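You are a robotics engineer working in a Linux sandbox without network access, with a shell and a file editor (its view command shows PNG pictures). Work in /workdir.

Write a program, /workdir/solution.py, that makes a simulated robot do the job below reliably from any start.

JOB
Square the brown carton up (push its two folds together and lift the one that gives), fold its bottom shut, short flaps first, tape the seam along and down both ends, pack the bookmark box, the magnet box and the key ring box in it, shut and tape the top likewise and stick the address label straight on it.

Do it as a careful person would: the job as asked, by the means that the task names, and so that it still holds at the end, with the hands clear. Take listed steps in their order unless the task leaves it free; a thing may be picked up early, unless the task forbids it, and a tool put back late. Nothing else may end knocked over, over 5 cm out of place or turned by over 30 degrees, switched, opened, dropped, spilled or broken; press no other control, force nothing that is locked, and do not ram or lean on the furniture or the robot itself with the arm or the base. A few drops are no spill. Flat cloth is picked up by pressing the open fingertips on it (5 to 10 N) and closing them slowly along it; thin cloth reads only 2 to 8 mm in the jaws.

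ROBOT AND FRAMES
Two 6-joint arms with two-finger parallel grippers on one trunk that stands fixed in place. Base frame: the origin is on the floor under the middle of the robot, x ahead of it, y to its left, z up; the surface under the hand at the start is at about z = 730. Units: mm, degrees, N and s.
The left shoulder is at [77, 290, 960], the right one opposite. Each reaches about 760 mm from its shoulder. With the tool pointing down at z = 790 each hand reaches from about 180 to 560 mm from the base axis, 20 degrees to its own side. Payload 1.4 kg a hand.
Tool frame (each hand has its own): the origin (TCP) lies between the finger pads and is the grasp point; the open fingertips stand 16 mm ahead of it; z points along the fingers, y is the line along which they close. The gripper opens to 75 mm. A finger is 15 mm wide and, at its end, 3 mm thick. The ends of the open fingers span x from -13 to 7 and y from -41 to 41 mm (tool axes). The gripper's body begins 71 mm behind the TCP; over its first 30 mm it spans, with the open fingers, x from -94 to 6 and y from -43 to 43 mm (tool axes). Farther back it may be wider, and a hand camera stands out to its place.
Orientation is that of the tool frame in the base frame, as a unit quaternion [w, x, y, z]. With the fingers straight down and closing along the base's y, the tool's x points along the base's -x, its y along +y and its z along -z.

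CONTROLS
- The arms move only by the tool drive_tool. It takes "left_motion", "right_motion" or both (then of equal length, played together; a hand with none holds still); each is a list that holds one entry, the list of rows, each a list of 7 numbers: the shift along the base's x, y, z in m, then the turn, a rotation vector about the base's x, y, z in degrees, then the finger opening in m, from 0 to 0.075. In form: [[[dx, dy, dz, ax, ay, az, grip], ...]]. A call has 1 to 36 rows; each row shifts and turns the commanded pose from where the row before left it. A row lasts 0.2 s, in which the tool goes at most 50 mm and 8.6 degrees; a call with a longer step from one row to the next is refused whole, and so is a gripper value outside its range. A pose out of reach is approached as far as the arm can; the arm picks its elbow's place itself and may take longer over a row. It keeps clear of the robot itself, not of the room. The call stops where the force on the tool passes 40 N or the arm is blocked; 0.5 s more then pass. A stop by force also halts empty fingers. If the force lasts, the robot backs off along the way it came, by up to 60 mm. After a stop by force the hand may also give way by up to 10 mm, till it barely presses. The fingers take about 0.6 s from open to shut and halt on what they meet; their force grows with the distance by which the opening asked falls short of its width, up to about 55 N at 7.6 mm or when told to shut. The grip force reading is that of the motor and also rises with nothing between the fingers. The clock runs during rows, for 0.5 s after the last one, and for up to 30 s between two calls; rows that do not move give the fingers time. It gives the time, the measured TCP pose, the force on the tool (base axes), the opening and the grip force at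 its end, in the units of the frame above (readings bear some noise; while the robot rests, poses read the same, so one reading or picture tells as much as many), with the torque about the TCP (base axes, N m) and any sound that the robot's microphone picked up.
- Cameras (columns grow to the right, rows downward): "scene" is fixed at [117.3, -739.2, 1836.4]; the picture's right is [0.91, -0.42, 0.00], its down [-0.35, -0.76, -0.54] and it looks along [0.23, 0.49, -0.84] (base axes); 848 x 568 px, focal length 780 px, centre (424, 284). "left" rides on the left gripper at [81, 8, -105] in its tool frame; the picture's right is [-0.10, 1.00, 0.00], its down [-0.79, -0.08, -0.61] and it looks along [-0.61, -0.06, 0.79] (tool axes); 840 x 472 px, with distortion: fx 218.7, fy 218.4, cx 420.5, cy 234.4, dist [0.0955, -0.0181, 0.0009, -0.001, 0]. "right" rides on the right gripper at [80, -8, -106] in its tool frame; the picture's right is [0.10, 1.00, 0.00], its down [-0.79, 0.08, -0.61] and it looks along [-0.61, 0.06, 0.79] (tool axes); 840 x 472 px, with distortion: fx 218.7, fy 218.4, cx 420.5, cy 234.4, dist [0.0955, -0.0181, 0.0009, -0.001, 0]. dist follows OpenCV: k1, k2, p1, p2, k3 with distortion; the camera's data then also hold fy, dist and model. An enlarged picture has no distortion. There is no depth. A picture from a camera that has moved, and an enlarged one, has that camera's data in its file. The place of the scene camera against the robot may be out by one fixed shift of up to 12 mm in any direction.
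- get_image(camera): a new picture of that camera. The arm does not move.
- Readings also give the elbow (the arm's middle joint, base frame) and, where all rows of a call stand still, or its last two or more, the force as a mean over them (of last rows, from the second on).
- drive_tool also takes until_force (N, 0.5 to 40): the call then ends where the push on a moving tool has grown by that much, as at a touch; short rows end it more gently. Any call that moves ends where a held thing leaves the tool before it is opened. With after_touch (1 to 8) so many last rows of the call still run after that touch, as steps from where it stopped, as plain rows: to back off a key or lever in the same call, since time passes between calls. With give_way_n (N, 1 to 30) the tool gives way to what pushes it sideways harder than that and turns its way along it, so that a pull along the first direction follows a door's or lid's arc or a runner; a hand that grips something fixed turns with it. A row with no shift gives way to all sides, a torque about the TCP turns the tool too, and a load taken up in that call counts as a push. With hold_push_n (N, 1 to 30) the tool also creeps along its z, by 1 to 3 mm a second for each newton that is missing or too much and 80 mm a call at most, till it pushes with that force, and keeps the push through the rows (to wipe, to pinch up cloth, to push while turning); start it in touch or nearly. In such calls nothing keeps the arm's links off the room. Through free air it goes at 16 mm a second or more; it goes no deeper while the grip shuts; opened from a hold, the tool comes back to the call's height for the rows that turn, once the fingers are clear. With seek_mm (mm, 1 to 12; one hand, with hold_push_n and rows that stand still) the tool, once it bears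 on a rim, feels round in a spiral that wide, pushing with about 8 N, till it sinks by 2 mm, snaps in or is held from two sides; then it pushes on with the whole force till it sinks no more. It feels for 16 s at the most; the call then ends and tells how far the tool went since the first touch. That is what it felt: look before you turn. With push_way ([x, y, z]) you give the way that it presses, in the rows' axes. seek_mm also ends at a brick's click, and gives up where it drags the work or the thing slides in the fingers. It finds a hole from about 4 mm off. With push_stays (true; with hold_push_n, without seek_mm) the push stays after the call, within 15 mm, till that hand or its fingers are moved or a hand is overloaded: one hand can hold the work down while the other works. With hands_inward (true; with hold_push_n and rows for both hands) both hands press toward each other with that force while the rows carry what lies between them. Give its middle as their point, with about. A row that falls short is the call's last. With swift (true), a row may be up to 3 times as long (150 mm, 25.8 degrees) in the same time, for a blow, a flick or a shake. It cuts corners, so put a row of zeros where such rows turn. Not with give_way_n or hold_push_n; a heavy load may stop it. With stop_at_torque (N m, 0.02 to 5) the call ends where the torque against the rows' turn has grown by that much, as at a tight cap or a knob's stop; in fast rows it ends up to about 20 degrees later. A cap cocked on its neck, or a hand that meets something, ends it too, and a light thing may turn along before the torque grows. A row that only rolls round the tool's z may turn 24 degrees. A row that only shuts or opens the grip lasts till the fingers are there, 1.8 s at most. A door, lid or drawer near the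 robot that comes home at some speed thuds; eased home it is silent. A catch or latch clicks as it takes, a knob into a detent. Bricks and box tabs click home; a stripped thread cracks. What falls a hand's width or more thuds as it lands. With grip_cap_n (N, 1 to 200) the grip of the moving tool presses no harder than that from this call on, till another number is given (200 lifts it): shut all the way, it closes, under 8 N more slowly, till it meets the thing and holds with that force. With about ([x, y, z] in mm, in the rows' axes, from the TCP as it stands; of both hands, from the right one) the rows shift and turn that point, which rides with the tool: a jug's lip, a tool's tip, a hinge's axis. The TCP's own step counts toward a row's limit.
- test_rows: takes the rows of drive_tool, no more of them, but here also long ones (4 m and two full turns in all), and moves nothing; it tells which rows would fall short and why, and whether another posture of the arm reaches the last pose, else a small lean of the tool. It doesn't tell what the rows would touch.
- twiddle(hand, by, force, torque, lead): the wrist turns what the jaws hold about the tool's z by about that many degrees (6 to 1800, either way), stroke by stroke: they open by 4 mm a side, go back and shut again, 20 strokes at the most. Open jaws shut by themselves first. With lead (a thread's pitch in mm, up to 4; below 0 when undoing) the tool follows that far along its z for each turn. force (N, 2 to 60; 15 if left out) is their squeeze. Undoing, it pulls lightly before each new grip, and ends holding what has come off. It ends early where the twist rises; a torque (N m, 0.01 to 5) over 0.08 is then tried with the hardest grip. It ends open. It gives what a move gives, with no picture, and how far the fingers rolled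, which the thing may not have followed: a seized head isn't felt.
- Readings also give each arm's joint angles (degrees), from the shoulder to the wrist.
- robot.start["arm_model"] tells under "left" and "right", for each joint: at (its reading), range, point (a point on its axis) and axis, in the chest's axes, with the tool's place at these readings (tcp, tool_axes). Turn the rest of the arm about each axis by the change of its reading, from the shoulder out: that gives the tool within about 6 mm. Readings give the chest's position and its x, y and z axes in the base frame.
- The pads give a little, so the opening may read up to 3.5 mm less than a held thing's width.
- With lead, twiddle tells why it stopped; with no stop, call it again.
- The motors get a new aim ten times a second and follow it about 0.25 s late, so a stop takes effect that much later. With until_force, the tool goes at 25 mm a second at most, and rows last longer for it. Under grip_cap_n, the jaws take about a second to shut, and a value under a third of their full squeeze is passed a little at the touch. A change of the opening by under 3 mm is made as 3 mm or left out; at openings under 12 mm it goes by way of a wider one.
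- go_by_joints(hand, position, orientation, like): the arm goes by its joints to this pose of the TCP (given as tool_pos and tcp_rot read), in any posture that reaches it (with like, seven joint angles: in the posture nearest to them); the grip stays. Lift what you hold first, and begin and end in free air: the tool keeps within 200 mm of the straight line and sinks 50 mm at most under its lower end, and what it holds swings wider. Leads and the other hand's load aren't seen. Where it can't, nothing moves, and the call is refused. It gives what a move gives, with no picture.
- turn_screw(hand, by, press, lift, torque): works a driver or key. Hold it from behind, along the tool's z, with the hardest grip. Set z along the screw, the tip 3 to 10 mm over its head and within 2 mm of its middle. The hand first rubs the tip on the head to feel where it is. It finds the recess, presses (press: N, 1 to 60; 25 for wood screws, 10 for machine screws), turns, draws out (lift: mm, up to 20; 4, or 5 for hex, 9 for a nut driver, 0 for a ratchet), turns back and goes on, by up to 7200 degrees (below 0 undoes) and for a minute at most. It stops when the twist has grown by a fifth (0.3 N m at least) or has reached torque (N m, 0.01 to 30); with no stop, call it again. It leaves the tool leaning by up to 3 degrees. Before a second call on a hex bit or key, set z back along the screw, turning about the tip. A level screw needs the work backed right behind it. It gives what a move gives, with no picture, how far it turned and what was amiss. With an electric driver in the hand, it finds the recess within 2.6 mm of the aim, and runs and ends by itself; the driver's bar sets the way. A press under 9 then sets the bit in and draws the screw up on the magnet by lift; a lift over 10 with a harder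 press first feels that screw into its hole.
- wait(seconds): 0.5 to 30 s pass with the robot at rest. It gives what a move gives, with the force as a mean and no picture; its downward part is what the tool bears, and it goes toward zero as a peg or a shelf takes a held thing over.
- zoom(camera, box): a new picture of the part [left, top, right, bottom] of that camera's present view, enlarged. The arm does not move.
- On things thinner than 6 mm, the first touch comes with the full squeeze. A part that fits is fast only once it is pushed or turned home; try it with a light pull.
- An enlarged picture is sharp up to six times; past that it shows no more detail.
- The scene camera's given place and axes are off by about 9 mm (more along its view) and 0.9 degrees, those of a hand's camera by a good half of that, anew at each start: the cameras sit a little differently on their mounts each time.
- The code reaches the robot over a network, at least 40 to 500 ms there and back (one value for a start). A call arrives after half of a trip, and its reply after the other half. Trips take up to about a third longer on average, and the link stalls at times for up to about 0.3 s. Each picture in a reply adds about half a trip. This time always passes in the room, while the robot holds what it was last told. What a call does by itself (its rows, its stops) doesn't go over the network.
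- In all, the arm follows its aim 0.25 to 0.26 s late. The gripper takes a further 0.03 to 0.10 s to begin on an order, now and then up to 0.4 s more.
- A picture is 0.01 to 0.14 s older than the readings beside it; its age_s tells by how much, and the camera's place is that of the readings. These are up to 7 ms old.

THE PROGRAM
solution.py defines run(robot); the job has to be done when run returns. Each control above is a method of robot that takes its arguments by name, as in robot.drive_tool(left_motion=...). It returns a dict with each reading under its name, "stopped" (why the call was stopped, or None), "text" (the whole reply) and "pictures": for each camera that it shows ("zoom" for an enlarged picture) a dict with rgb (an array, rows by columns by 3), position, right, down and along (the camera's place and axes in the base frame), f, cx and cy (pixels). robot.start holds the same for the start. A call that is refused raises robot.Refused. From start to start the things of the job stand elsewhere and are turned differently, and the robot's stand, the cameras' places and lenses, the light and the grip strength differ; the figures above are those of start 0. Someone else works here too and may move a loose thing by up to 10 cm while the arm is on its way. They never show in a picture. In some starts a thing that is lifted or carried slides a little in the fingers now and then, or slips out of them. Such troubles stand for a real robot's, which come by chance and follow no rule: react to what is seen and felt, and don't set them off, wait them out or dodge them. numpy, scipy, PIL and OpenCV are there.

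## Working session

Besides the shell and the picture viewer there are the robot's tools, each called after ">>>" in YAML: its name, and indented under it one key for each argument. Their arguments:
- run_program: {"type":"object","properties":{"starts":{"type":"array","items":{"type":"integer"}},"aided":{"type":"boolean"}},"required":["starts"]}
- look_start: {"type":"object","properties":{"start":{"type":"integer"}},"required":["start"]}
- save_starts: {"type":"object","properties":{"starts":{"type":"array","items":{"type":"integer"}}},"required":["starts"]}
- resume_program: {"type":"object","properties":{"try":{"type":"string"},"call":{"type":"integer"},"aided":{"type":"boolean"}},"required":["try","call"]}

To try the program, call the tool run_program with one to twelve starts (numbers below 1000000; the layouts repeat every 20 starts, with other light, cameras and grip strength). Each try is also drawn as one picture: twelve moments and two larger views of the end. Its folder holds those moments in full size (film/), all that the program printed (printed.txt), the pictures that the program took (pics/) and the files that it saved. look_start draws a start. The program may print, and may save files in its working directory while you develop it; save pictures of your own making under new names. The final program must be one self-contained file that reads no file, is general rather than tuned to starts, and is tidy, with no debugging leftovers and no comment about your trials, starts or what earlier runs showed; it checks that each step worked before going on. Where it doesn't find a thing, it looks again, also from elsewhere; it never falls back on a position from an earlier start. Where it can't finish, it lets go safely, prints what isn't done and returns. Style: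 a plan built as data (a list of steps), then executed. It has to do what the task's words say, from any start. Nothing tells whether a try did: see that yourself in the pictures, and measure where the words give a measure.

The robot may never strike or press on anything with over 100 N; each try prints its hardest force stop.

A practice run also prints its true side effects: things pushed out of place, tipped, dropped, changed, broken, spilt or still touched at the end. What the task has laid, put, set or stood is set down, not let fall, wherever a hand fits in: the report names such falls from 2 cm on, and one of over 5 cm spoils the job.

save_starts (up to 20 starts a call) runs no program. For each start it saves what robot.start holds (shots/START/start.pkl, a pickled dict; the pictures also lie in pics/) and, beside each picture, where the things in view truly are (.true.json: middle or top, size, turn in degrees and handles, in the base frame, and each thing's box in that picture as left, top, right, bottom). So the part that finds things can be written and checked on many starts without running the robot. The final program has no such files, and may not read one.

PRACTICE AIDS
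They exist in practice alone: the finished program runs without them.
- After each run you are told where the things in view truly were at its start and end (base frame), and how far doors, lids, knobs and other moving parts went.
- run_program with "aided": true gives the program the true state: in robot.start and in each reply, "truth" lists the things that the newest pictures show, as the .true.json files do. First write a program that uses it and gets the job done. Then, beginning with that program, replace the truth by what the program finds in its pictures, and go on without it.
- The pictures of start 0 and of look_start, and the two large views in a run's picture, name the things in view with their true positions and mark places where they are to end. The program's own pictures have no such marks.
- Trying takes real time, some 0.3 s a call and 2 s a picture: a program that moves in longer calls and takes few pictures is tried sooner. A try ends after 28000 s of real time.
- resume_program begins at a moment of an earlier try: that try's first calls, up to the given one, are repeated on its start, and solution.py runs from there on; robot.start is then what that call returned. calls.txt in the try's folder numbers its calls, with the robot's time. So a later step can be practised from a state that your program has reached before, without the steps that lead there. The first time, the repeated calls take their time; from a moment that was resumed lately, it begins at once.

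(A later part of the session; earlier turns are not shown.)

>>> run_program:
  starts: [24,25,39]
  aided: true

```text
start 24: the program ran to its end; ended at 352 s after 195 calls; force stops 0; side effects: none; picture: runs/096_start24/film.png
truly, at the start (base frame, mm): brown carton middle [379.0, -208.0, 732.0], turned -102.0 degrees; bookmark box middle [258.0, 106.0, 742.0], turned -116.0 degrees; brown carton inside top [336.0, -199.0, 813.0], turned -102.0 degrees; magnet box middle [443.0, 44.0, 746.0], turned 67.0 degrees; key ring box middle [224.0, -41.0, 744.0], turned 67.0 degrees; address label middle [553.0, 64.0, 805.0], turned -77.0 degrees; chipboard gift tag middle [240.0, 540.0, 761.0], turned -7.0 degrees; brown carton left bottom flap middle [300.0, -161.0, 738.0], turned to 0.0 degrees (shut 90.0, open 0.0); kitchen scale tare button middle [265.0, 624.0, 779.0], slid to -0.0 (shut 0.0, open 2.0); brown carton front bottom flap middle [290.0, -189.0, 732.0], turned to 0.0 degrees (shut 90.0, open 0.0); brown carton left wall middle [386.0, -179.0, 738.0], turned to 2.0 degrees (shut 90.0, open 0.0); brown carton back bottom flap middle [256.0, -345.0, 741.0], turned to 0.0 degrees (shut 90.0, open 0.0); brown carton left top flap middle [471.0, -197.0, 738.0], turned to 0.0 degrees (shut 90.0, open 0.0); brown carton back wall middle [345.0, -365.0, 741.0], turned to 178.0 degrees (shut 90.0, open 0.0); brown carton front top flap middle [468.0, -228.0, 732.0], turned to 0.0 degrees (shut 90.0, open 0.0); brown carton right bottom flap middle [254.0, -376.0, 735.0], turned to -0.0 degrees (shut 90.0, open 0.0)
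truly, at the end (base frame, mm): brown carton middle [305.0, -120.0, 861.0], turned -56.0 degrees; bookmark box middle [284.0, 171.0, 742.0], turned 180.0 degrees; brown carton inside top [373.0, -74.0, 906.0], turned -56.0 degrees; key ring box middle [227.0, 266.0, 774.0], turned 0.0 degrees; brown carton front bottom flap middle [305.0, -120.0, 953.0], turned to 0.0 degrees (shut 90.0, open 0.0); brown carton left bottom flap middle [322.0, -8.0, 949.0], turned to 0.0 degrees (shut 90.0, open 0.0); brown carton back bottom flap middle [463.0, -81.0, 953.0], turned to 1.0 degrees (shut 90.0, open 0.0); brown carton right bottom flap middle [447.0, -193.0, 949.0], turned to -0.0 degrees (shut 90.0, open 0.0); brown carton left wall middle [322.0, -8.0, 861.0], turned to 69.5 degrees (shut 90.0, open 0.0); brown carton back wall middle [464.0, -80.0, 861.0], turned to 110.5 degrees (shut 90.0, open 0.0); brown carton right wall middle [447.0, -193.0, 861.0], turned to 69.5 degrees (shut 90.0, open 0.0); brown carton front top flap middle [306.0, -120.0, 770.0], turned to 1.4 degrees (shut 90.0, open 0.0); chipboard gift tag middle [240.0, 540.0, 761.0], turned -7.0 degrees; brown carton left top flap middle [322.0, -7.0, 774.0], turned to -0.4 degrees (shut 90.0, open 0.0); kitchen scale tare button middle [265.0, 624.0, 779.0], slid to -0.0 (shut 0.0, open 2.0); brown carton back top flap middle [464.0, -80.0, 770.0], turned to 0.0 degrees (shut 90.0, open 0.0)
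truly, parts that move: brown carton left bottom flap turns from 90 (shut) to 0 (open) degrees: 0 at the start, 0 to 0 on the way, 0 at the end; kitchen scale tare button slides from 0 (shut) to 2 (open) mm: -0 at the start, -0 to -0 on the way, -0 at the end; brown carton front bottom flap turns from 90 (shut) to 0 (open) degrees: 0 at the start, 0 to 0 on the way, 0 at the end; brown carton left wall turns from 90 (shut) to 0 (open) degrees: 2 at the start, 2 to 131.9 on the way, 69.5 at the end; brown carton back bottom flap turns from 90 (shut) to 0 (open) degrees: 0 at the start, -8.7 to 1 on the way, 1 at the end; brown carton left top flap turns from 90 (shut) to 0 (open) degrees: 0 at the start, -0.4 to 0 on the way, -0.4 at the end; brown carton back wall turns from 90 (shut) to 0 (open) degrees: 178 at the start, 48.1 to 178 on the way, 110.5 at the end; brown carton front top flap turns from 90 (shut) to 0 (open) degrees: 0 at the start, 0 to 2.2 on the way, 1.4 at the end

start 25: the program ran to its end; ended at 387 s after 178 calls; force stops 0; side effects: none; picture: runs/096_start25/film.png
truly, at the start (base frame, mm): brown carton middle [334.0, -268.0, 732.0], turned -97.0 degrees; bookmark box middle [234.0, -16.0, 742.0], turned 101.0 degrees; brown carton inside top [290.0, -263.0, 813.0], turned -97.0 degrees; magnet box middle [324.0, -22.0, 746.0], turned 102.0 degrees; key ring box middle [281.0, 121.0, 744.0], turned 172.0 degrees; address label middle [431.0, 93.0, 805.0], turned -87.0 degrees; brown carton left bottom flap middle [251.0, -227.0, 738.0], turned to 0.0 degrees (shut 90.0, open 0.0); brown carton left wall middle [338.0, -239.0, 738.0], turned to 2.0 degrees (shut 90.0, open 0.0); brown carton front bottom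 flap middle [243.0, -257.0, 732.0], turned to 0.0 degrees (shut 90.0, open 0.0); brown carton left top flap middle [425.0, -250.0, 738.0], turned to 0.0 degrees (shut 90.0, open 0.0); brown carton front top flap middle [425.0, -280.0, 732.0], turned to 0.0 degrees (shut 90.0, open 0.0); label feeder middle [457.0, 94.0, 767.0], turned -87.0 degrees; brown carton back bottom flap middle [223.0, -415.0, 741.0], turned to 0.0 degrees (shut 90.0, open 0.0); brown carton back wall middle [313.0, -427.0, 741.0], turned to 178.0 degrees (shut 90.0, open 0.0); brown carton right bottom flap middle [223.0, -446.0, 735.0], turned to -0.0 degrees (shut 90.0, open 0.0); brown carton right wall middle [309.0, -457.0, 735.0], turned to 2.0 degrees (shut 90.0, open 0.0)
truly, at the end (base frame, mm): brown carton middle [285.0, -127.0, 861.0], turned -55.0 degrees; bookmark box middle [270.0, 265.0, 772.0], turned -180.0 degrees; brown carton inside top [352.0, -80.0, 906.0], turned -55.0 degrees; magnet box middle [241.0, 349.0, 776.0], turned 179.0 degrees; key ring box middle [281.0, 121.0, 744.0], turned 172.0 degrees; address label middle [431.0, 93.0, 805.0], turned -87.0 degrees; brown carton front bottom flap middle [285.0, -126.0, 953.0], turned to 0.0 degrees (shut 90.0, open 0.0); brown carton right bottom flap middle [426.0, -196.0, 949.0], turned to -0.0 degrees (shut 90.0, open 0.0); brown carton back bottom flap middle [441.0, -82.0, 953.0], turned to 0.7 degrees (shut 90.0, open 0.0); brown carton left bottom flap middle [300.0, -12.0, 949.0], turned to 0.0 degrees (shut 90.0, open 0.0); brown carton right wall middle [427.0, -196.0, 861.0], turned to 70.7 degrees (shut 90.0, open 0.0); brown carton left wall middle [300.0, -12.0, 861.0], turned to 70.7 degrees (shut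 90.0, open 0.0); brown carton back wall middle [442.0, -81.0, 861.0], turned to 109.3 degrees (shut 90.0, open 0.0); chipboard gift tag middle [240.0, 540.0, 761.0], turned -7.0 degrees; kitchen scale tare button middle [265.0, 624.0, 779.0], slid to -0.0 (shut 0.0, open 2.0); brown carton front top flap middle [285.0, -126.0, 770.0], turned to 1.3 degrees (shut 90.0, open 0.0)
truly, parts that move: brown carton left bottom flap turns from 90 (shut) to 0 (open) degrees: 0 at the start, 0 to 0 on the way, 0 at the end; brown carton left wall turns from 90 (shut) to 0 (open) degrees: 2 at the start, 2 to 131.2 on the way, 70.7 at the end; brown carton front bottom flap turns from 90 (shut) to 0 (open) degrees: 0 at the start, 0 to 0 on the way, 0 at the end; brown carton left top flap turns from 90 (shut) to 0 (open) degrees: 0 at the start, -0.2 to 0 on the way, -0.2 at the end; brown carton front top flap turns from 90 (shut) to 0 (open) degrees: 0 at the start, 0 to 3.4 on the way, 1.3 at the end; brown carton back bottom flap turns from 90 (shut) to 0 (open) degrees: 0 at the start, -7.1 to 1 on the way, 0.7 at the end; brown carton back wall turns from 90 (shut) to 0 (open) degrees: 178 at the start, 48.8 to 178 on the way, 109.3 at the end; brown carton right bottom flap turns from 90 (shut) to 0 (open) degrees: -0 at the start, -0 to -0 on the way, -0 at the end

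start 39: the program ran to its end; ended at 428 s after 240 calls; force stops 0; side effects: none; picture: runs/096_start39/film.png
truly, at the start (base frame, mm): bookmark box middle [525.0, 237.0, 742.0], turned -41.0 degrees; brown carton inside top [489.0, -94.0, 813.0], turned -119.0 degrees; magnet box middle [524.0, 88.0, 746.0], turned -44.0 degrees; key ring box middle [384.0, 143.0, 744.0], turned 32.0 degrees; address label middle [690.0, 154.0, 805.0], turned -67.0 degrees; brown carton back bottom flap middle [370.0, -211.0, 741.0], turned to 0.0 degrees (shut 90.0, open 0.0); brown carton right bottom flap middle [358.0, -239.0, 735.0], turned to -0.0 degrees (shut 90.0, open 0.0); brown carton front bottom flap middle [448.0, -71.0, 732.0], turned to 0.0 degrees (shut 90.0, open 0.0); brown carton left bottom flap middle [466.0, -47.0, 738.0], turned to 0.0 degrees (shut 90.0, open 0.0); brown carton back wall middle [449.0, -255.0, 741.0], turned to 178.0 degrees (shut 90.0, open 0.0); brown carton right wall middle [434.0, -282.0, 735.0], turned to 2.0 degrees (shut 90.0, open 0.0); brown carton left wall middle [542.0, -90.0, 738.0], turned to 2.0 degrees (shut 90.0, open 0.0); brown carton back top flap middle [529.0, -300.0, 741.0], turned to 0.0 degrees (shut 90.0, open 0.0); brown carton right top flap middle [511.0, -325.0, 735.0], turned to -0.0 degrees (shut 90.0, open 0.0); brown carton front top flap middle [607.0, -161.0, 732.0], turned to 0.0 degrees (shut 90.0, open 0.0); brown carton left top flap middle [619.0, -133.0, 738.0], turned to 0.0 degrees (shut 90.0, open 0.0)
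truly, at the end (base frame, mm): brown carton middle [346.0, -123.0, 861.0], turned -55.0 degrees; brown carton inside top [413.0, -76.0, 906.0], turned -55.0 degrees; magnet box middle [345.0, 257.0, 746.0], turned 0.0 degrees; address label middle [690.0, 154.0, 805.0], turned -67.0 degrees; brown carton front bottom flap middle [346.0, -123.0, 953.0], turned to 0.0 degrees (shut 90.0, open 0.0); brown carton left bottom flap middle [361.0, -10.0, 949.0], turned to 0.3 degrees (shut 90.0, open 0.0); brown carton back bottom flap middle [503.0, -81.0, 953.0], turned to 1.1 degrees (shut 90.0, open 0.0); brown carton right bottom flap middle [489.0, -194.0, 949.0], turned to -0.0 degrees (shut 90.0, open 0.0); brown carton left wall middle [361.0, -10.0, 861.0], turned to 69.1 degrees (shut 90.0, open 0.0); brown carton back wall middle [504.0, -81.0, 861.0], turned to 110.9 degrees (shut 90.0, open 0.0); brown carton right wall middle [489.0, -194.0, 861.0], turned to 69.1 degrees (shut 90.0, open 0.0); brown carton front top flap middle [347.0, -122.0, 770.0], turned to 1.3 degrees (shut 90.0, open 0.0); rubber stamp middle [90.0, 635.0, 797.0], turned 0.0 degrees; brown carton right top flap middle [489.0, -194.0, 774.0], turned to 0.0 degrees (shut 90.0, open 0.0); brown carton back top flap middle [504.0, -81.0, 770.0], turned to 0.0 degrees (shut 90.0, open 0.0); chipboard gift tag middle [220.0, 640.0, 761.0], turned 6.0 degrees
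truly, parts that move: brown carton back bottom flap turns from 90 (shut) to 0 (open) degrees: 0 at the start, -6.9 to 1.1 on the way, 1.1 at the end; brown carton right bottom flap turns from 90 (shut) to 0 (open) degrees: -0 at the start, -0 to -0 on the way, -0 at the end; brown carton front bottom flap turns from 90 (shut) to 0 (open) degrees: 0 at the start, 0 to 0.2 on the way, 0 at the end; brown carton left bottom flap turns from 90 (shut) to 0 (open) degrees: 0 at the start, 0 to 0.3 on the way, 0.3 at the end; brown carton back wall turns from 90 (shut) to 0 (open) degrees: 178 at the start, 48.8 to 178 on the way, 110.9 at the end; brown carton right wall turns from 90 (shut) to 0 (open) degrees: 2 at the start, 2 to 131.2 on the way, 69.1 at the end; brown carton left wall turns from 90 (shut) to 0 (open) degrees: 2 at the start, 2 to 131.2 on the way, 69.1 at the end; brown carton back top flap turns from 90 (shut) to 0 (open) degrees: 0 at the start, 0 to 0 on the way, 0 at the end
```

```bash
cd /workdir/dev; ./S 96; for s in 24 25 39; do ./T 096_start$s 3 | grep -E "catch_f|push_f|see" | sed 's/ b:0,0,0,0//; s/ d\[[^]]*\]//g' | tail -$([ $s = 24 ] && echo 26 || echo 13); echo; done
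```

```text
096_start24: last step 4 done cpu 42 rej 0
096_start25: last step 4 done cpu 53 rej 0
096_start39: last step 4 done cpu 52 rej 5
    Trying to square the carton up: the left hand can't reach [609.  87. 884.].
    About to square the carton up: the carton has moved.
#151 catch_folds/f R[320,-477,740] F[0,-2,1] g26  >>  6: the force on the tool changed by as much as was asked
#152 catch_folds/m L[395,-102,732] F[1,2,3] g0 R[322,-477,746] F[0,-1,0] g26 
#154 catch_folds/m L[393,-104,732] F[5,7,1] g0 R[325,-462,752] F[-2,-8,-1] g26 c[363,-290,738] w3
#155 catch_folds/m L[392,-106,734] F[4,15,2] g0 R[325,-457,755] F[-2,-15,-1] g27 c[364,-290,739] w4
#156 push_folds/m L[392,-106,734] F[3,15,2] g0 R[326,-455,775] F[-2,-15,0] g27 c[364,-289,749] w11
#157 push_folds/m L[392,-104,734] F[5,11,2] g0 R[329,-449,805] F[-3,-13,3] g26 c[364,-284,764] w22
#158 push_folds/m L[391,-103,731] F[2,8,3] g0 R[333,-435,833] F[-3,-10,3] g26 c[366,-277,778] w34
#159 push_folds/m L[391,-102,731] F[1,6,4] g0 R[337,-415,858] F[-1,-8,3] g26 c[370,-266,792] w46
#160 push_folds/m L[392,-102,731] F[2,4,4] g0 R[341,-390,879] F[0,-5,2] g26 c[372,-254,802] w58
#161 push_folds/m L[392,-101,731] F[0,2,3] g0 R[345,-365,893] F[0,-4,0] g26 c[374,-240,809] w69
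#162 push_folds/m L[392,-101,730] F[0,6,7] g0 R[351,-336,901] F[1,-3,1] g26 c[376,-226,814] w80
#163 push_folds/m L[392,-101,731] F[0,3,5] g0 R[357,-308,904] F[1,-2,1] g26 c[379,-212,815] w91
#164 push_folds/m L[393,-100,731] F[0,1,2] g0 R[354,-308,901] F[0,-2,10] g25 
#165 push_folds/m L[397,-79,733] F[0,0,-1] g0 c[379,-212,814] w91
#166 push_folds/m L[421,29,896] F[0,-1,-1] g0 
#167 push_folds/m R[361,-277,898] F[1,1,9] g25 c[382,-196,812] w102
#168 push_folds/m R[367,-247,890] F[1,0,6] g26 c[386,-182,807] w113
#169 push_folds/m R[371,-222,877] F[0,0,3] g26 c[388,-169,800] w124
#170 push_folds/m R[377,-204,864] F[0,0,2] g26 c[390,-160,793] w132
#171 push_folds/m R[371,-236,886] F[1,1,0] g26 c[386,-176,804] w118
#172 push_folds/m R[363,-277,900] F[-1,1,3] g26 c[382,-196,812] w102
#173 push_folds/m R[354,-317,903] F[-2,1,5] g26 c[378,-216,814] w88
#174 push_folds/m R[343,-370,890] F[-2,-1,4] g26 c[372,-243,808] w67
#175 push_folds/m R[334,-422,883] F[-1,1,1] g26 c[372,-250,803] w60
#176 push_folds/m L[423,28,936] F[0,0,-2] g0 R[336,-405,946] F[0,-1,-1] g26 
  see carton p37 m0.91/1280 [371,-248,803] y-12 err[-1,2,0]~1 sh60 fl[0,0,0,0] 

#150 push_folds/m L[349,-68,732] F[0,0,-1] g0 c[346,-202,814] w90
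#151 push_folds/m L[360,43,899] F[0,0,-1] g0 
#152 push_folds/m R[337,-266,899] F[2,0,8] g26 c[347,-184,812] w102
#153 push_folds/m R[339,-238,891] F[1,0,5] g26 c[348,-170,807] w114
#154 push_folds/m R[341,-213,880] F[0,0,2] g26 c[348,-158,801] w122
#155 push_folds/m R[345,-193,866] F[0,1,2] g26 c[348,-149,794] w131
#156 push_folds/m R[343,-225,886] F[1,0,0] g26 c[348,-164,804] w118
#157 push_folds/m R[341,-268,901] F[0,1,2] g26 c[346,-186,812] w102
#158 push_folds/m R[336,-309,903] F[0,0,4] g26 c[346,-206,814] w87
#159 push_folds/m R[333,-365,889] F[0,1,3] g26 c[344,-234,806] w66
#160 push_folds/m R[327,-415,882] F[0,2,0] g26 c[344,-240,804] w61
#161 push_folds/m L[360,43,937] F[0,-1,0] g0 R[328,-396,945] F[0,-1,0] g26 
  see carton p39 m0.94/1280 [345,-234,804] y-2 err[1,6,0]~1 sh61 fl[0,0,0,0] 

#211 push_folds/m L[434,46,734] F[1,-1,-1] g0 c[432,-85,814] w90
#212 push_folds/m L[433,157,899] F[1,-1,-1] g0 
#213 push_folds/m R[430,-151,899] F[1,0,8] g26 c[432,-68,812] w102
#214 push_folds/m R[431,-124,891] F[0,1,5] g26 c[432,-54,808] w113
#215 push_folds/m R[428,-99,881] F[0,0,2] g26 c[432,-42,801] w122
#216 push_folds/m R[430,-79,867] F[1,-1,1] g26 c[432,-32,794] w131
#217 push_folds/m R[431,-109,887] F[0,1,2] g26 c[432,-46,804] w119
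#218 push_folds/m R[430,-152,901] F[0,1,4] g26 c[432,-68,812] w102
#219 push_folds/m R[429,-193,904] F[-2,1,3] g26 c[432,-90,814] w87
#220 push_folds/m R[428,-250,889] F[-3,-2,4] g26 c[432,-118,806] w66
#221 push_folds/m R[431,-300,883] F[0,1,0] g26 c[431,-128,801] w58
#222 push_folds/m L[434,157,939] F[0,0,-1] g0 R[430,-282,944] F[0,0,-1] g26 
  see carton p45 m0.90/1120 [430,-127,802] y-1 err[-2,2,1]~1 sh59 fl[0,0,0,0] 
```

```bash
cd /workdir/dev; ls; wc -l ../fin/*.py; cat dry3.py
```

```text
G
L
R
S
T
Z
a1.py
a2.py
a3.py
an.py
ba.py
ba2.py
ba3.py
ba4.py
bld
c1.py
c10.py
c11.py
c2.py
c3.py
c4.py
c5.py
c6.py
c7.py
c8.py
c9.py
cam.py
dry
dry2
dry3.py
e1.py
e2.py
e3.py
e4.py
ed.py
ends.py
g1.py
g10.py
g11.py
g12.py
g13.py
g14.py
g15.py
g16.py
g2.py
g3.py
g4.py
g5.py
g6.py
g7.py
g8.py
g9.py
h1.py
hdr.py
hook.py
k1.py
k10.py
k11.py
k12.py
k13.py
k14.py
k2.py
k3.py
k4.py
k5.py
k6.py
k7.py
k8.py
k9.py
kin.py
lay.py
lib.py
mk
mont.py
off.py
op.py
p1.py
p2.py
p3.py
p4.py
p5.py
p6.py
pr.py
q1.py
q2.py
q3.py
s1.py
sf.py
st.py
sv.py
t1.py
t10.py
t11.py
t12.py
t13.py
t14.py
t15.py
t16.py
t17.py
t18.py
t19.py
t2.py
t20.py
t21.py
t22.py
t23.py
t24.py
t25.py
t26.py
t27.py
t28.py
t29.py
t3.py
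t30.py
t31.py
t32.py
t33.py
t34.py
t4.py
t5.py
t6.py
t7.py
t8.py
t9.py
top.py
tp.py
tr.py
u.py
v1.py
v2.py
why.py
x1.py
   243 ../fin/a_geometry.py
   435 ../fin/b_rig.py
   240 ../fin/c_sight.py
   319 ../fin/d_things.py
   252 ../fin/e_find.py
   260 ../fin/f_job.py
   216 ../fin/g_clear.py
   297 ../fin/h_open.py
   249 ../fin/i_fold.py
   154 ../fin/j_tape.py
   145 ../fin/k_turn.py
    98 ../fin/l_pack.py
   113 ../fin/m_label.py
   105 ../fin/z_plan.py
  3126 total
"""dry3.py FIRST LAST LAYOUTS... : plans steps on a mock from the surveyed state"""
import sys; sys.path.insert(0,'/workdir/dev')
from off import *
import time,traceback,io
mod.DRY=True; mod.print=print=builtins.print
class Mock:
    class Refused(Exception): pass
    def __init__(s,job): s.job=job; s.rows=0; s.calls=0; s.n=0; s.pics=0; s.truth={}
    def drive_tool(s,**k):
        rig=s.job.rig; r={**rig[LEFT].reading,**rig[RIGHT].reading,'stopped':None,'text':''}; s.calls+=1
        for h in HANDS:
            if h+'_motion' not in k: continue
            rows=k[h+'_motion'][0]; p,R=rig[h].sent; s.rows+=len(rows); assert 0<len(rows)<=36
            if k.get('until_force') in (4,5,6): rows=rows[:max(1,len(rows)//2)]; r['stopped']="as much as was asked; on the row's line"
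            for w in rows:
                assert norm(w[:3])<.0501 and norm(w[3:6])<8.61 and 0<=w[6]<=.075,w
                p=p+np.array(w[:3])*1000; R=spin(w[3:6])@R; r[h+'_finger_gap']=w[6]*1000
            if r[h+'_finger_gap']==0:
                f=sys._getframe(); r[h+'_finger_gap']=rig[h].gap() if rig[h].cargo is not None else 3
                while f:
                    if f.f_code.co_name=='pick_box': r[h+'_finger_gap']=BOXES[f.f_locals['name']][0][1]-2
                    if f.f_code.co_name=='pick_gun': r[h+'_finger_gap']=22
                    f=f.f_back
            q,m=inverse(h,p,R); x,y,z,w=Rotation.from_matrix(R).as_quat()
            r.update({h+'_tool_pos':p,h+'_tcp_rot':[w,x,y,z],h+'_joint angles':np.insert(q,2,0)})
        return r
    def wait(s,**k): return {**s.job.rig[LEFT].reading,**s.job.rig[RIGHT].reading,'stopped':None,'text':''}
class NoView:
    def __init__(s,rig,hand): rig.robot.pics+=1
mod.View=NoView; mod.locate=lambda t,*a,**k: Fit(t,1,1000); mod.refine=mod.locate; Job.accept=mod._accept; Job.sight_load=mod._sight; Rig.settle=lambda *a:None
def _roll(job,stops):
    for stop in stops: job.rig.move({RIGHT: roller_aim(job.rig[RIGHT].cargo, job.carton, stop)}, speed=8, turn=4)
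mod.bare=lambda *a:0; mod.roll=_roll; mod.climb=lambda job:_roll(job,[Stop(-125,15,2,RIGHT_END,3.5)])
mod.catch_folds=lambda job,stop,fold: vec(0,0,0)
_choose=mod.choose; CH=[]
def choose(options,score,what,enough=25,least=2):
    t=time.process_time(); o,m=best(options,score,enough)
    if not what.startswith('look') or m<least: CH.append(f'{"".join(w[0] for w in what.split())}:{m:.0f}'+(f'@{o.centre[0]:.0f},{o.centre[1]:.0f},{o.yaw:.0f}' if isinstance(o,Thing) else f'={o}' if isinstance(o,(int,float)) else '')+(f'({time.process_time()-t:.0f}s)' if time.process_time()-t>4 else ''))
    if m<least: raise Trouble('no room to '+what)
    return o
mod.choose=choose
def surveyed(n):
    f=sorted(g for g in glob.glob('/workdir/runs/*/state01_*.pkl') if int(g.split('start')[1].split('/')[0])%20==n and int(g.split('/')[3][:3])>=72)
    if f: return undump(open(f[-1],'rb').read())
    job=obj('072_start6','state01'); T=true_things(n); th=job.things
    if os.path.exists(f'/tmp/off/things{n}.pkl'):
        L=undump(open(f'/tmp/off/things{n}.pkl','rb').read())
        for t in L:
            name={Feeder:FEEDER,Carton:CARTON,Gun:GUN,Table:'table',Leaflet:'leaflet'}.get(type(t)) or next(k for k in BOXES if BOXES[k][0]==tuple(t.size))
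            th[name]=t
        return job
if __name__=='__main__':
  first,last=int(sys.argv[1]),int(sys.argv[2])
  for n in map(int,sys.argv[3:] or range(20)):
    job=surveyed(n) if first==1 else undump(open(f'/tmp/off/dry{n}_{first}.pkl','rb').read()) if os.path.exists(f'/tmp/off/dry{n}_{first}.pkl') else None
    if job is None: continue
    m=job.rig.robot=Mock(upgrade(job)); CH.clear(); t=time.process_time(); res='ok'
    for k in range(first,last+1):
        if os.path.exists(f'/tmp/off/dry{n}_{k+1}.pkl'): os.remove(f'/tmp/off/dry{n}_{k+1}.pkl')
    for k in range(first,last+1):
        try: PLAN[k].action(job,*PLAN[k].arguments)
        except Exception as e:
            res=f'FAIL {k} {e!r:.90} '+' '.join(f'{f.name}:{f.lineno}' for f in traceback.extract_tb(e.__traceback__)[1:][-4:]); job.rig.robot=None; dump(job,f'/tmp/off/fail{n}.pkl'); break
        job.rig.robot=None; dump(job,f'/tmp/off/dry{n}_{k+1}.pkl'); job.rig.robot=m
    print(n,res,f'{m.calls}c {m.pics}p {time.process_time()-t:.0f}s',*(CH if os.environ.get('V') or res!='ok' else []),flush=True)
```

```bash
cd /workdir/dev; ./bld >/dev/null; (timeout 560 python3 dry3.py 1 22 0 1 2 3 4 5 6 7 8 9 > /tmp/dA.txt 2>&1 &) ; (timeout 560 python3 dry3.py 1 22 10 11 12 13 14 15 16 17 18 19 > /tmp/dB.txt 2>&1 &) ; cat ../fin/f_job.py ../fin/z_plan.py
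```

```text
# ---------------------------------------------------------------- the job's state, and looking at it

CARTON, GUN, FEEDER = "carton", "tape gun", "label feeder"
PARK = {hand: Aim(vec(200, 500 * SIDE[hand], 1040), leaning(50 * SIDE[hand], 20), 75.0) for hand in HANDS}
CLEAR_SIGHT = ry(-9)[:, 2]  # in the tool frame: the middle of what the camera sees past the fingers
GOOD_MATCH = 0.62
Load = namedtuple("Load", "name origin gap")
Load.__doc__ = "What a hand carries: its name, how it lay before, and how far it keeps the fingers apart."


def nearest_first(*offsets):
    """All combinations of the offsets, those from the start of each list first."""
    ranks = sorted(itertools.product(*(range(len(values)) for values in offsets)), key=norm)
    return [tuple(values[k] for values, k in zip(offsets, rank)) for rank in ranks]


def both_ways(step, count):
    return [0] + [sign * step * k for k in range(1, count + 1) for sign in (1, -1)]


def displacement(a, b):
    return float(np.linalg.norm(a.outline - replace(a, centre=b.centre, rotation=b.rotation).outline, axis=1).max())


def choose(options, score, what, enough=25, least=2):
    option, margin = best(options, score, enough)
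    if margin < least:
        raise Trouble(f"there is no room to {what}")
    return option


class Job:
    """What is known of the room, and the means to look at it."""

    def __init__(self, robot):
        self.rig = Rig(robot)
        self.things = self.rig.things
        self.things.update(unknown=Unknown(vec(0, 0, 0), np.eye(3)), table=Table(vec(100, 330, TABLE_Z), np.eye(3)))
        self.tints = self.gun_home = None
        self.last_seen = None  # the carton, as opposed to where it is taken to be
        self.loads, self.lost = {}, set()
        self.fold_force = 17  # with which the flat carton's folds are pushed next
        self.holding = False  # whether the left hand keeps the long flaps down
        self.sealed = False  # whether one whole strip of tape lies over them

    @property
    def carton(self):
        return self.things[CARTON]

    @carton.setter
    def carton(self, carton):
        self.things[CARTON] = carton

    @contextmanager
    def supposing(self, name, thing):
        """For planning: the room with one thing elsewhere."""
        actual, self.things[name] = self.things[name], thing
        try:
            yield
        finally:
            self.things[name] = actual

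    def space(self, thing, *without, overhang=15):
        """How far a thing would be from all others, and from hanging too far over the table's edge."""
        foot = thing.outline[thing.outline[:, 2] < thing.outline[:, 2].min() + 12]
        return min(gaps(thing.outline, self.rig.solids("table", *without)).min(),
                   overhang + 20 - self.things["table"].overhang(foot))

    def park(self, *hands):
        away = {hand: PARK[hand] for hand in hands if norm(self.rig[hand].aim.tcp - PARK[hand].tcp) > 20}
        self.rig.travel(away)

    def take(self, hand, name, aim, gap):
        """Notes that the hand has shut on a thing, which lies in it as if the hand were at the aim."""
        self.loads[hand] = Load(name, self.things.pop(name), gap)
        self.rig[hand].cargo = self.loads[hand].origin.seen_from(aim)

    def leave(self, hand, place):
        """Notes that the hand's load now lies at that place."""
        self.things[self.loads.pop(hand).name], self.rig[hand].cargo = place, None

    def sight_load(self, hand, cameras, turns=("roll", "pitch", "turn")):
        """Measures how the load lies in the hand."""
        arm, name = self.rig[hand], self.loads[hand].name
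        views, here = [View(self.rig, camera) for camera in cameras], arm.here()
        fit = refine(arm.cargo.carried(here), views, self.screens(name), ("x", "y", "z", *turns))
        if fit.match < GOOD_MATCH:
            raise Trouble(f"the {name} can't be made out in the hand")
        arm.cargo = fit.thing.seen_from(here)

    def view_from(self, hand, eye, target):
        """Takes the camera to about the eye, with the target in plain sight."""
        arm, solids, other = self.rig[hand], self.rig.solids(), self.rig[OTHER[hand]].bulk()

        def aims():
            for *shift, roll in nearest_first((0, -50, 50, -100, -160), both_ways(65, 2), (0, -50, 50, 100), both_ways(30, 3)):
                rotation = axes(target - eye - shift, SHOULDER[hand] - eye - 150 * UP) @ rz(roll) @ ry(9)
                yield Aim(eye + shift - rotation @ arm.model.mount_at, rotation, 75.0 if arm.cargo is None else 0.0)

        def score(aim, floor):
            q, margin = arm.solve(aim)
            return 3 * margin if 3 * margin <= max(floor, 0) else min(3 * margin, self.rig.clearance(hand, q, 75, solids, other))

        self.rig.travel({hand: choose(aims(), score, f"look with the {hand} hand", least=8)})
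        return View(self.rig, hand)

    def screens(self, name):
        """What may hide a thing from the cameras."""
        held = [self.rig[hand].cargo.carried(self.rig[hand].here()) for hand, load in self.loads.items() if load.name != name]
        standing = [thing for other, thing in self.things.items() if other not in (name, "unknown", "table")]
        return ROBOT_BODY + [part for thing in standing + held for part in thing.blocks()]

    def search(self, name, views):
        """Looks for a thing in all that the views show, or widely round its last place."""
        others, last = self.screens(name), self.things.get(name)
        if name == CARTON:
            if last is None:
                return find_flat_carton(views, others)
            return find_carton([last] + [self.last_seen] * (self.last_seen.upright != last.upright), views, others)
        near = None if last is None else last.centre
        if name in BOXES:
            floors = [TABLE_Z] if last is None else [TABLE_Z, TABLE_Z + 30][:1 + int(self.things["table"].overhang([near]) > -100)]
            return max((find_box(name, views, self.tints, others, near, floor) for floor in floors), key=worth)
        return (find_gun if name == GUN else find_feeder)(views, self.tints, others, near)

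    def accept(self, name, fit, doubt=0.0):
        """Notes a fit if it is good, and tells whether it was."""
        good = fit.match > GOOD_MATCH + doubt and fit.seen > 250
        if good:
            thing = fit.thing
            if name in BOXES and name in self.things:
                thing = thing.placed(thing.centre, wrap(thing.yaw, self.things[name].yaw, 180))
            self.things[name] = thing
            self.last_seen = thing if name == CARTON else self.last_seen
        return good

    def busy(self, hand):
        return hand in self.loads or self.rig[hand].cargo is not None or any(self.rig[hand].aim.push)

    def find(self, name, hand, free=(), spans=None, afresh=False):
        """Goes and looks at a thing, from more and more places until it is found."""
        views = []
        if not self.busy(OTHER[hand]):
            self.park(OTHER[hand])
        for turn, out, height, doubt in ((0, 170, 300, 0.14), (-50, 200, 280, 0.08), (50, 200, 280, 0.04), (0, 60, 350, 0)):
            target = self.things[name].centre
            away = rz(turn) @ unit(at_height(SHOULDER[hand] - target, 0))
            views.append(self.view_from(hand, target + out * away + height * UP, target))
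            close = not afresh and locate(self.things[name], views, self.screens(name), {**NEARBY, **(spans or {})}, free)
            if (close and self.accept(name, close, doubt)) or self.accept(name, self.search(name, views), doubt):
                return
        raise Trouble(f"the {name} can't be found")

    def glance(self, name, hands, free=(), spans=None):
        """Looks at a thing from where the hands are. Tells whether it was seen near its last place."""
        views = [View(self.rig, hand) for hand in hands]
        return self.accept(name, locate(self.things[name], views, self.screens(name), {**NEARBY, **(spans or {})}, free), 0.02)

    def approach(self, name, goals, free=(), leeway=18):
        """Brings the hands up to a thing and makes sure that it still lies there."""
        goals = {hand: goals[hand] for hand in HANDS if hand in goals}
        before = self.things[name]
        try:
            self.rig.travel(goals)
        except Blocked:
            self.park(*(hand for hand in HANDS if hand in goals or not self.busy(hand)))
            self.rig.travel(goals)
        if not self.glance(name, goals, free):
            self.find(name, next(iter(goals)), free)
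            if displacement(before, self.things[name]) < leeway:
                self.rig.travel(goals)
        if displacement(before, self.things[name]) >= leeway:
            raise Moved(f"the {name} has moved")


CALIBRATION_JOINTS = {
    LEFT: ((43, 43, 50, 55, 123, 38), (29, 35, 70, 34, 52, -52), (19, 31, 102, -16, 20, -9),
           (50, 19, 155, -75, 110, 84), (39, 35, 62, 70, 82, -76), (-57, 13, 134, 72, 27, 3),
           (20, 39, 60, 75, 67, 58), (94, 1, 152, -72, 158, -85), (15, -73, 146, 35, 65, 62)),
    RIGHT: ((36, 42, 71, 76, 156, 94), (-35, 14, 153, -53, 30, 42), (-21, 35, 83, 66, 47, 43),
            (36, 39, 75, 78, 122, -21), (-18, 7, 115, 14, 38, -100), (32, 4, 155, -73, 121, 33),
            (57, 6, 151, -42, 158, -110), (37, 48, 45, 58, 111, 38), (32, -54, 165, -9, 123, 44))}
# Eyes and targets: a first round over the table, and a second for what that missed.
SURVEYS = ({LEFT: (((290, 230, 1090), (340, 170, 730)), ((420, 120, 1100), (580, 80, 760)), ((300, 60, 1090), (330, -30, 730))),
            RIGHT: (((300, -200, 1100), (360, -170, 730)), ((420, -300, 1100), (560, -250, 740)),
                    ((380, -500, 1090), (520, -560, 750)), ((260, -480, 1090), (300, -570, 730)))},
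           {LEFT: (((260, 60, 1060), (220, 90, 730)), ((400, 280, 1080), (560, 120, 760)), ((380, -20, 1100), (480, -60, 730))),
            RIGHT: (((260, -330, 1080), (260, -280, 730)), ((380, -120, 1100), (500, -40, 730)), ((330, -640, 1060), (440, -620, 750)))})
LEVEL_SPREAD = vec(0.5, 0.5, 6)  # of the frame's roll, pitch and height


def look_round(job, sights, hand):
    views = [job.view_from(hand, vec(*eye), vec(*target)) for eye, target in sights[hand]]
    job.park(hand)
    return views


def reframe(job, views, tilt, shift):
    """Tilts and shifts the frame in which the arms are reckoned. The things stay at their heights."""
    def anew(point):
        return TABLE_Z * UP + tilt @ (point - TABLE_Z * UP) + shift

    for hand, arm in job.rig.arms.items():
        arm.model = replace(arm.model, shift=anew(SHOULDER[hand] + arm.model.shift) - SHOULDER[hand], tilt=tilt @ arm.model.tilt)
        arm.aim = arm.here()
    for name, thing in job.things.items():
        job.things[name] = thing.placed(anew(thing.centre), thing.yaw)
    for view in views:
        view.place(job.rig)


def level(job, views, names):
    """Levels the frame on the named things, which all stand on the table."""
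    rows, rises = [], []
    for name in names:
        thing = job.things[name]
        seen = refine(thing, views, job.screens(name), ("x", "y", "z", "yaw")).thing
        job.things[name] = thing.placed(seen.centre, seen.yaw)
        rows.append(vec(*np.radians([seen.centre[1], -seen.centre[0]]), 1) * LEVEL_SPREAD)
        rises.append(seen.centre[2] - thing.centre[2])
    rows, weights = np.array(rows), np.ones(len(rows))
    for _ in range(10):
        values = np.linalg.solve(rows.T * weights @ rows + np.eye(3), rows.T * weights @ rises)
        weights = 1 / (1 + ((rises - rows @ values) / 2) ** 2)
    roll, pitch, rise = values * LEVEL_SPREAD
    reframe(job, views, spin((-roll, -pitch, 0)), -rise * UP)


def survey(job):
    """Calibrates the arms on the table and the leaflet, and finds all things of the job."""
    rig, views, overview = job.rig, [], []
    job.park(*HANDS)
    for hand in HANDS:
        for joints in CALIBRATION_JOINTS[hand]:
            rig.travel({hand: Aim(*forward(hand, vec(*joints)), 75.0)})
            views.append(View(rig, hand))
        overview += look_round(job, SURVEYS[0], hand)
    views += overview
    leaflet, match, _ = find_leaflet(views[::2], calibrate(rig, views))
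    if match < GOOD_MATCH:
        raise Trouble("the leaflet can't be made out")
    job.things["leaflet"], job.tints = replace(leaflet, centre=at_height(leaflet.centre, TABLE_Z)), table_tints(views)
    level(job, views, ["leaflet"])
    names = missing = [FEEDER, *BOXES, GUN, CARTON]
    for sights in (*SURVEYS[1:], None):
        missing = [name for name in missing if not job.accept(name, job.search(name, overview))]
        if missing and sights is None:
            raise Trouble(f"the {' and the '.join(missing)} can't be found")
        if missing:
            overview += [view for hand in HANDS for view in look_round(job, sights, hand)]
    level(job, views, ["leaflet", *names])
    plate = locate(Plate(vec(0, 0, 0), np.eye(3)), views, [], {"x": 21}, ["z"])
    reframe(job, views, np.eye(3), vec(-plate.thing.centre[0] * (plate.match > GOOD_MATCH), 0, 0))
    table = find_table(views, job.screens("table"))
    if table.match < GOOD_MATCH:
        raise Trouble("the table's edges can't be made out")
    job.things["table"] = table.thing
    del job.things["unknown"]


# ---------------------------------------------------------------- the plan

Step = namedtuple("Step", "words action arguments", defaults=((),))
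PLAN = [
    Step("find the things", survey),
    Step("set the boxes aside", clear_boxes),
    Step("lay the tape gun ready", ready_gun),
    Step("square the carton up", square_up),
    Step("stand it bottom up", stand_up),
    Step("set it square", set_square),
    Step("fold the bottom's short flaps", fold_shorts),
    Step("fold the bottom's long flaps", fold_longs),
    Step("tape the bottom", tape),
    Step("check the bottom's tape", check_tape),
    Step("set the carton sideways", set_sideways),
    Step("tip it over", tip_over),
    Step("stand it on its bottom", stand_on_bottom),
    *(Step(f"pack the {name}", pack, (name,)) for name in BOXES),
    Step("bring the carton before the robot", bring_before),
    Step("fold the top's short flaps", fold_shorts),
    Step("fold the top's long flaps", fold_longs),
    Step("tape the top", tape),
    Step("check the top's tape", check_tape),
    Step("stick the label on", stick_label),
    Step("put the tape gun back", return_gun),
]
TRIES = 4


def back_off(job, hand):
    """Lets go of the carton and takes the hand away from it."""
    arm = job.rig[hand]
    here = arm.here().gripping(max(arm.gap(), min(arm.gap() + 25, 75.0) * (arm.read("finger_force") > 4)))
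    ways = [[here, here.back(back), here.back(back).up(up)] for back in (50, 25, 0) for up in (50, 20, 0)]
    way = best(ways, lambda aims, floor: min(arm.solve(aim)[1] for aim in aims[1:]), 0)[0]
    try:
        job.rig.move(*({hand: aim} for aim in way), speed=12, loose=True)
    except Trouble as trouble:
        print(f"Backing off: {trouble}.")


def free_hands(job):
    """After a trouble: notes what has slipped out, sets down what has not, and looks for what fell."""
    rig = job.rig
    rig.take_reading(rig.robot.wait(seconds=1))
    for hand, load in list(job.loads.items()):
        if rig[hand].gap() < load.gap - 6:
            below = rig[hand].cargo.carried(rig[hand].here())
            job.leave(hand, load.origin.placed(below.centre, below.yaw))
            job.lost.add((load.name, hand))
    for hand in HANDS:
        if hand not in job.loads and not (hand == LEFT and job.holding) and norm(rig[hand].aim.tcp - PARK[hand].tcp) > 20:
            back_off(job, hand)
    for hand in list(job.loads):
        put_back(job, hand)
    for name, hand in sorted(job.lost):
        job.find(name, hand)
        job.lost.remove((name, hand))


def take_stock(job):
    """After a trouble: frees the hands and looks at the carton anew."""
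    free_hands(job)
    if job.gun_home is not None and not job.holding:
        job.find(CARTON, RIGHT, afresh=True)


def attempt(job, step):
    """Tries a step a few times, and tells whether it was done."""
    tries, troubled = TRIES, False
    while tries > 0:
        try:
            if troubled:
                take_stock(job)
            troubled = False
            step.action(job, *step.arguments)
            return True
        except Moved as news:
            print(f"About to {step.words}: {news}.")
            tries, troubled = tries - 0.25, any(map(job.busy, HANDS))
        except (Trouble, job.rig.robot.Refused) as trouble:
            print(f"Trying to {step.words}: {trouble}.")
            tries, troubled = tries - 1, True
    return False


def give_up(job):
    job.holding, job.lost = False, set()
    try:
        free_hands(job)
        job.park(*HANDS)
    except (Trouble, job.rig.robot.Refused) as trouble:
        print(f"Letting go: {trouble}.")


def run(robot):
    job = Job(robot)
    for number, step in enumerate(PLAN):
        if not attempt(job, step):
            give_up(job)
            print("Not done: " + "; ".join(step.words for step in PLAN[number:]) + ".")
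            return
    print("The carton is packed, taped shut and labelled.")
```

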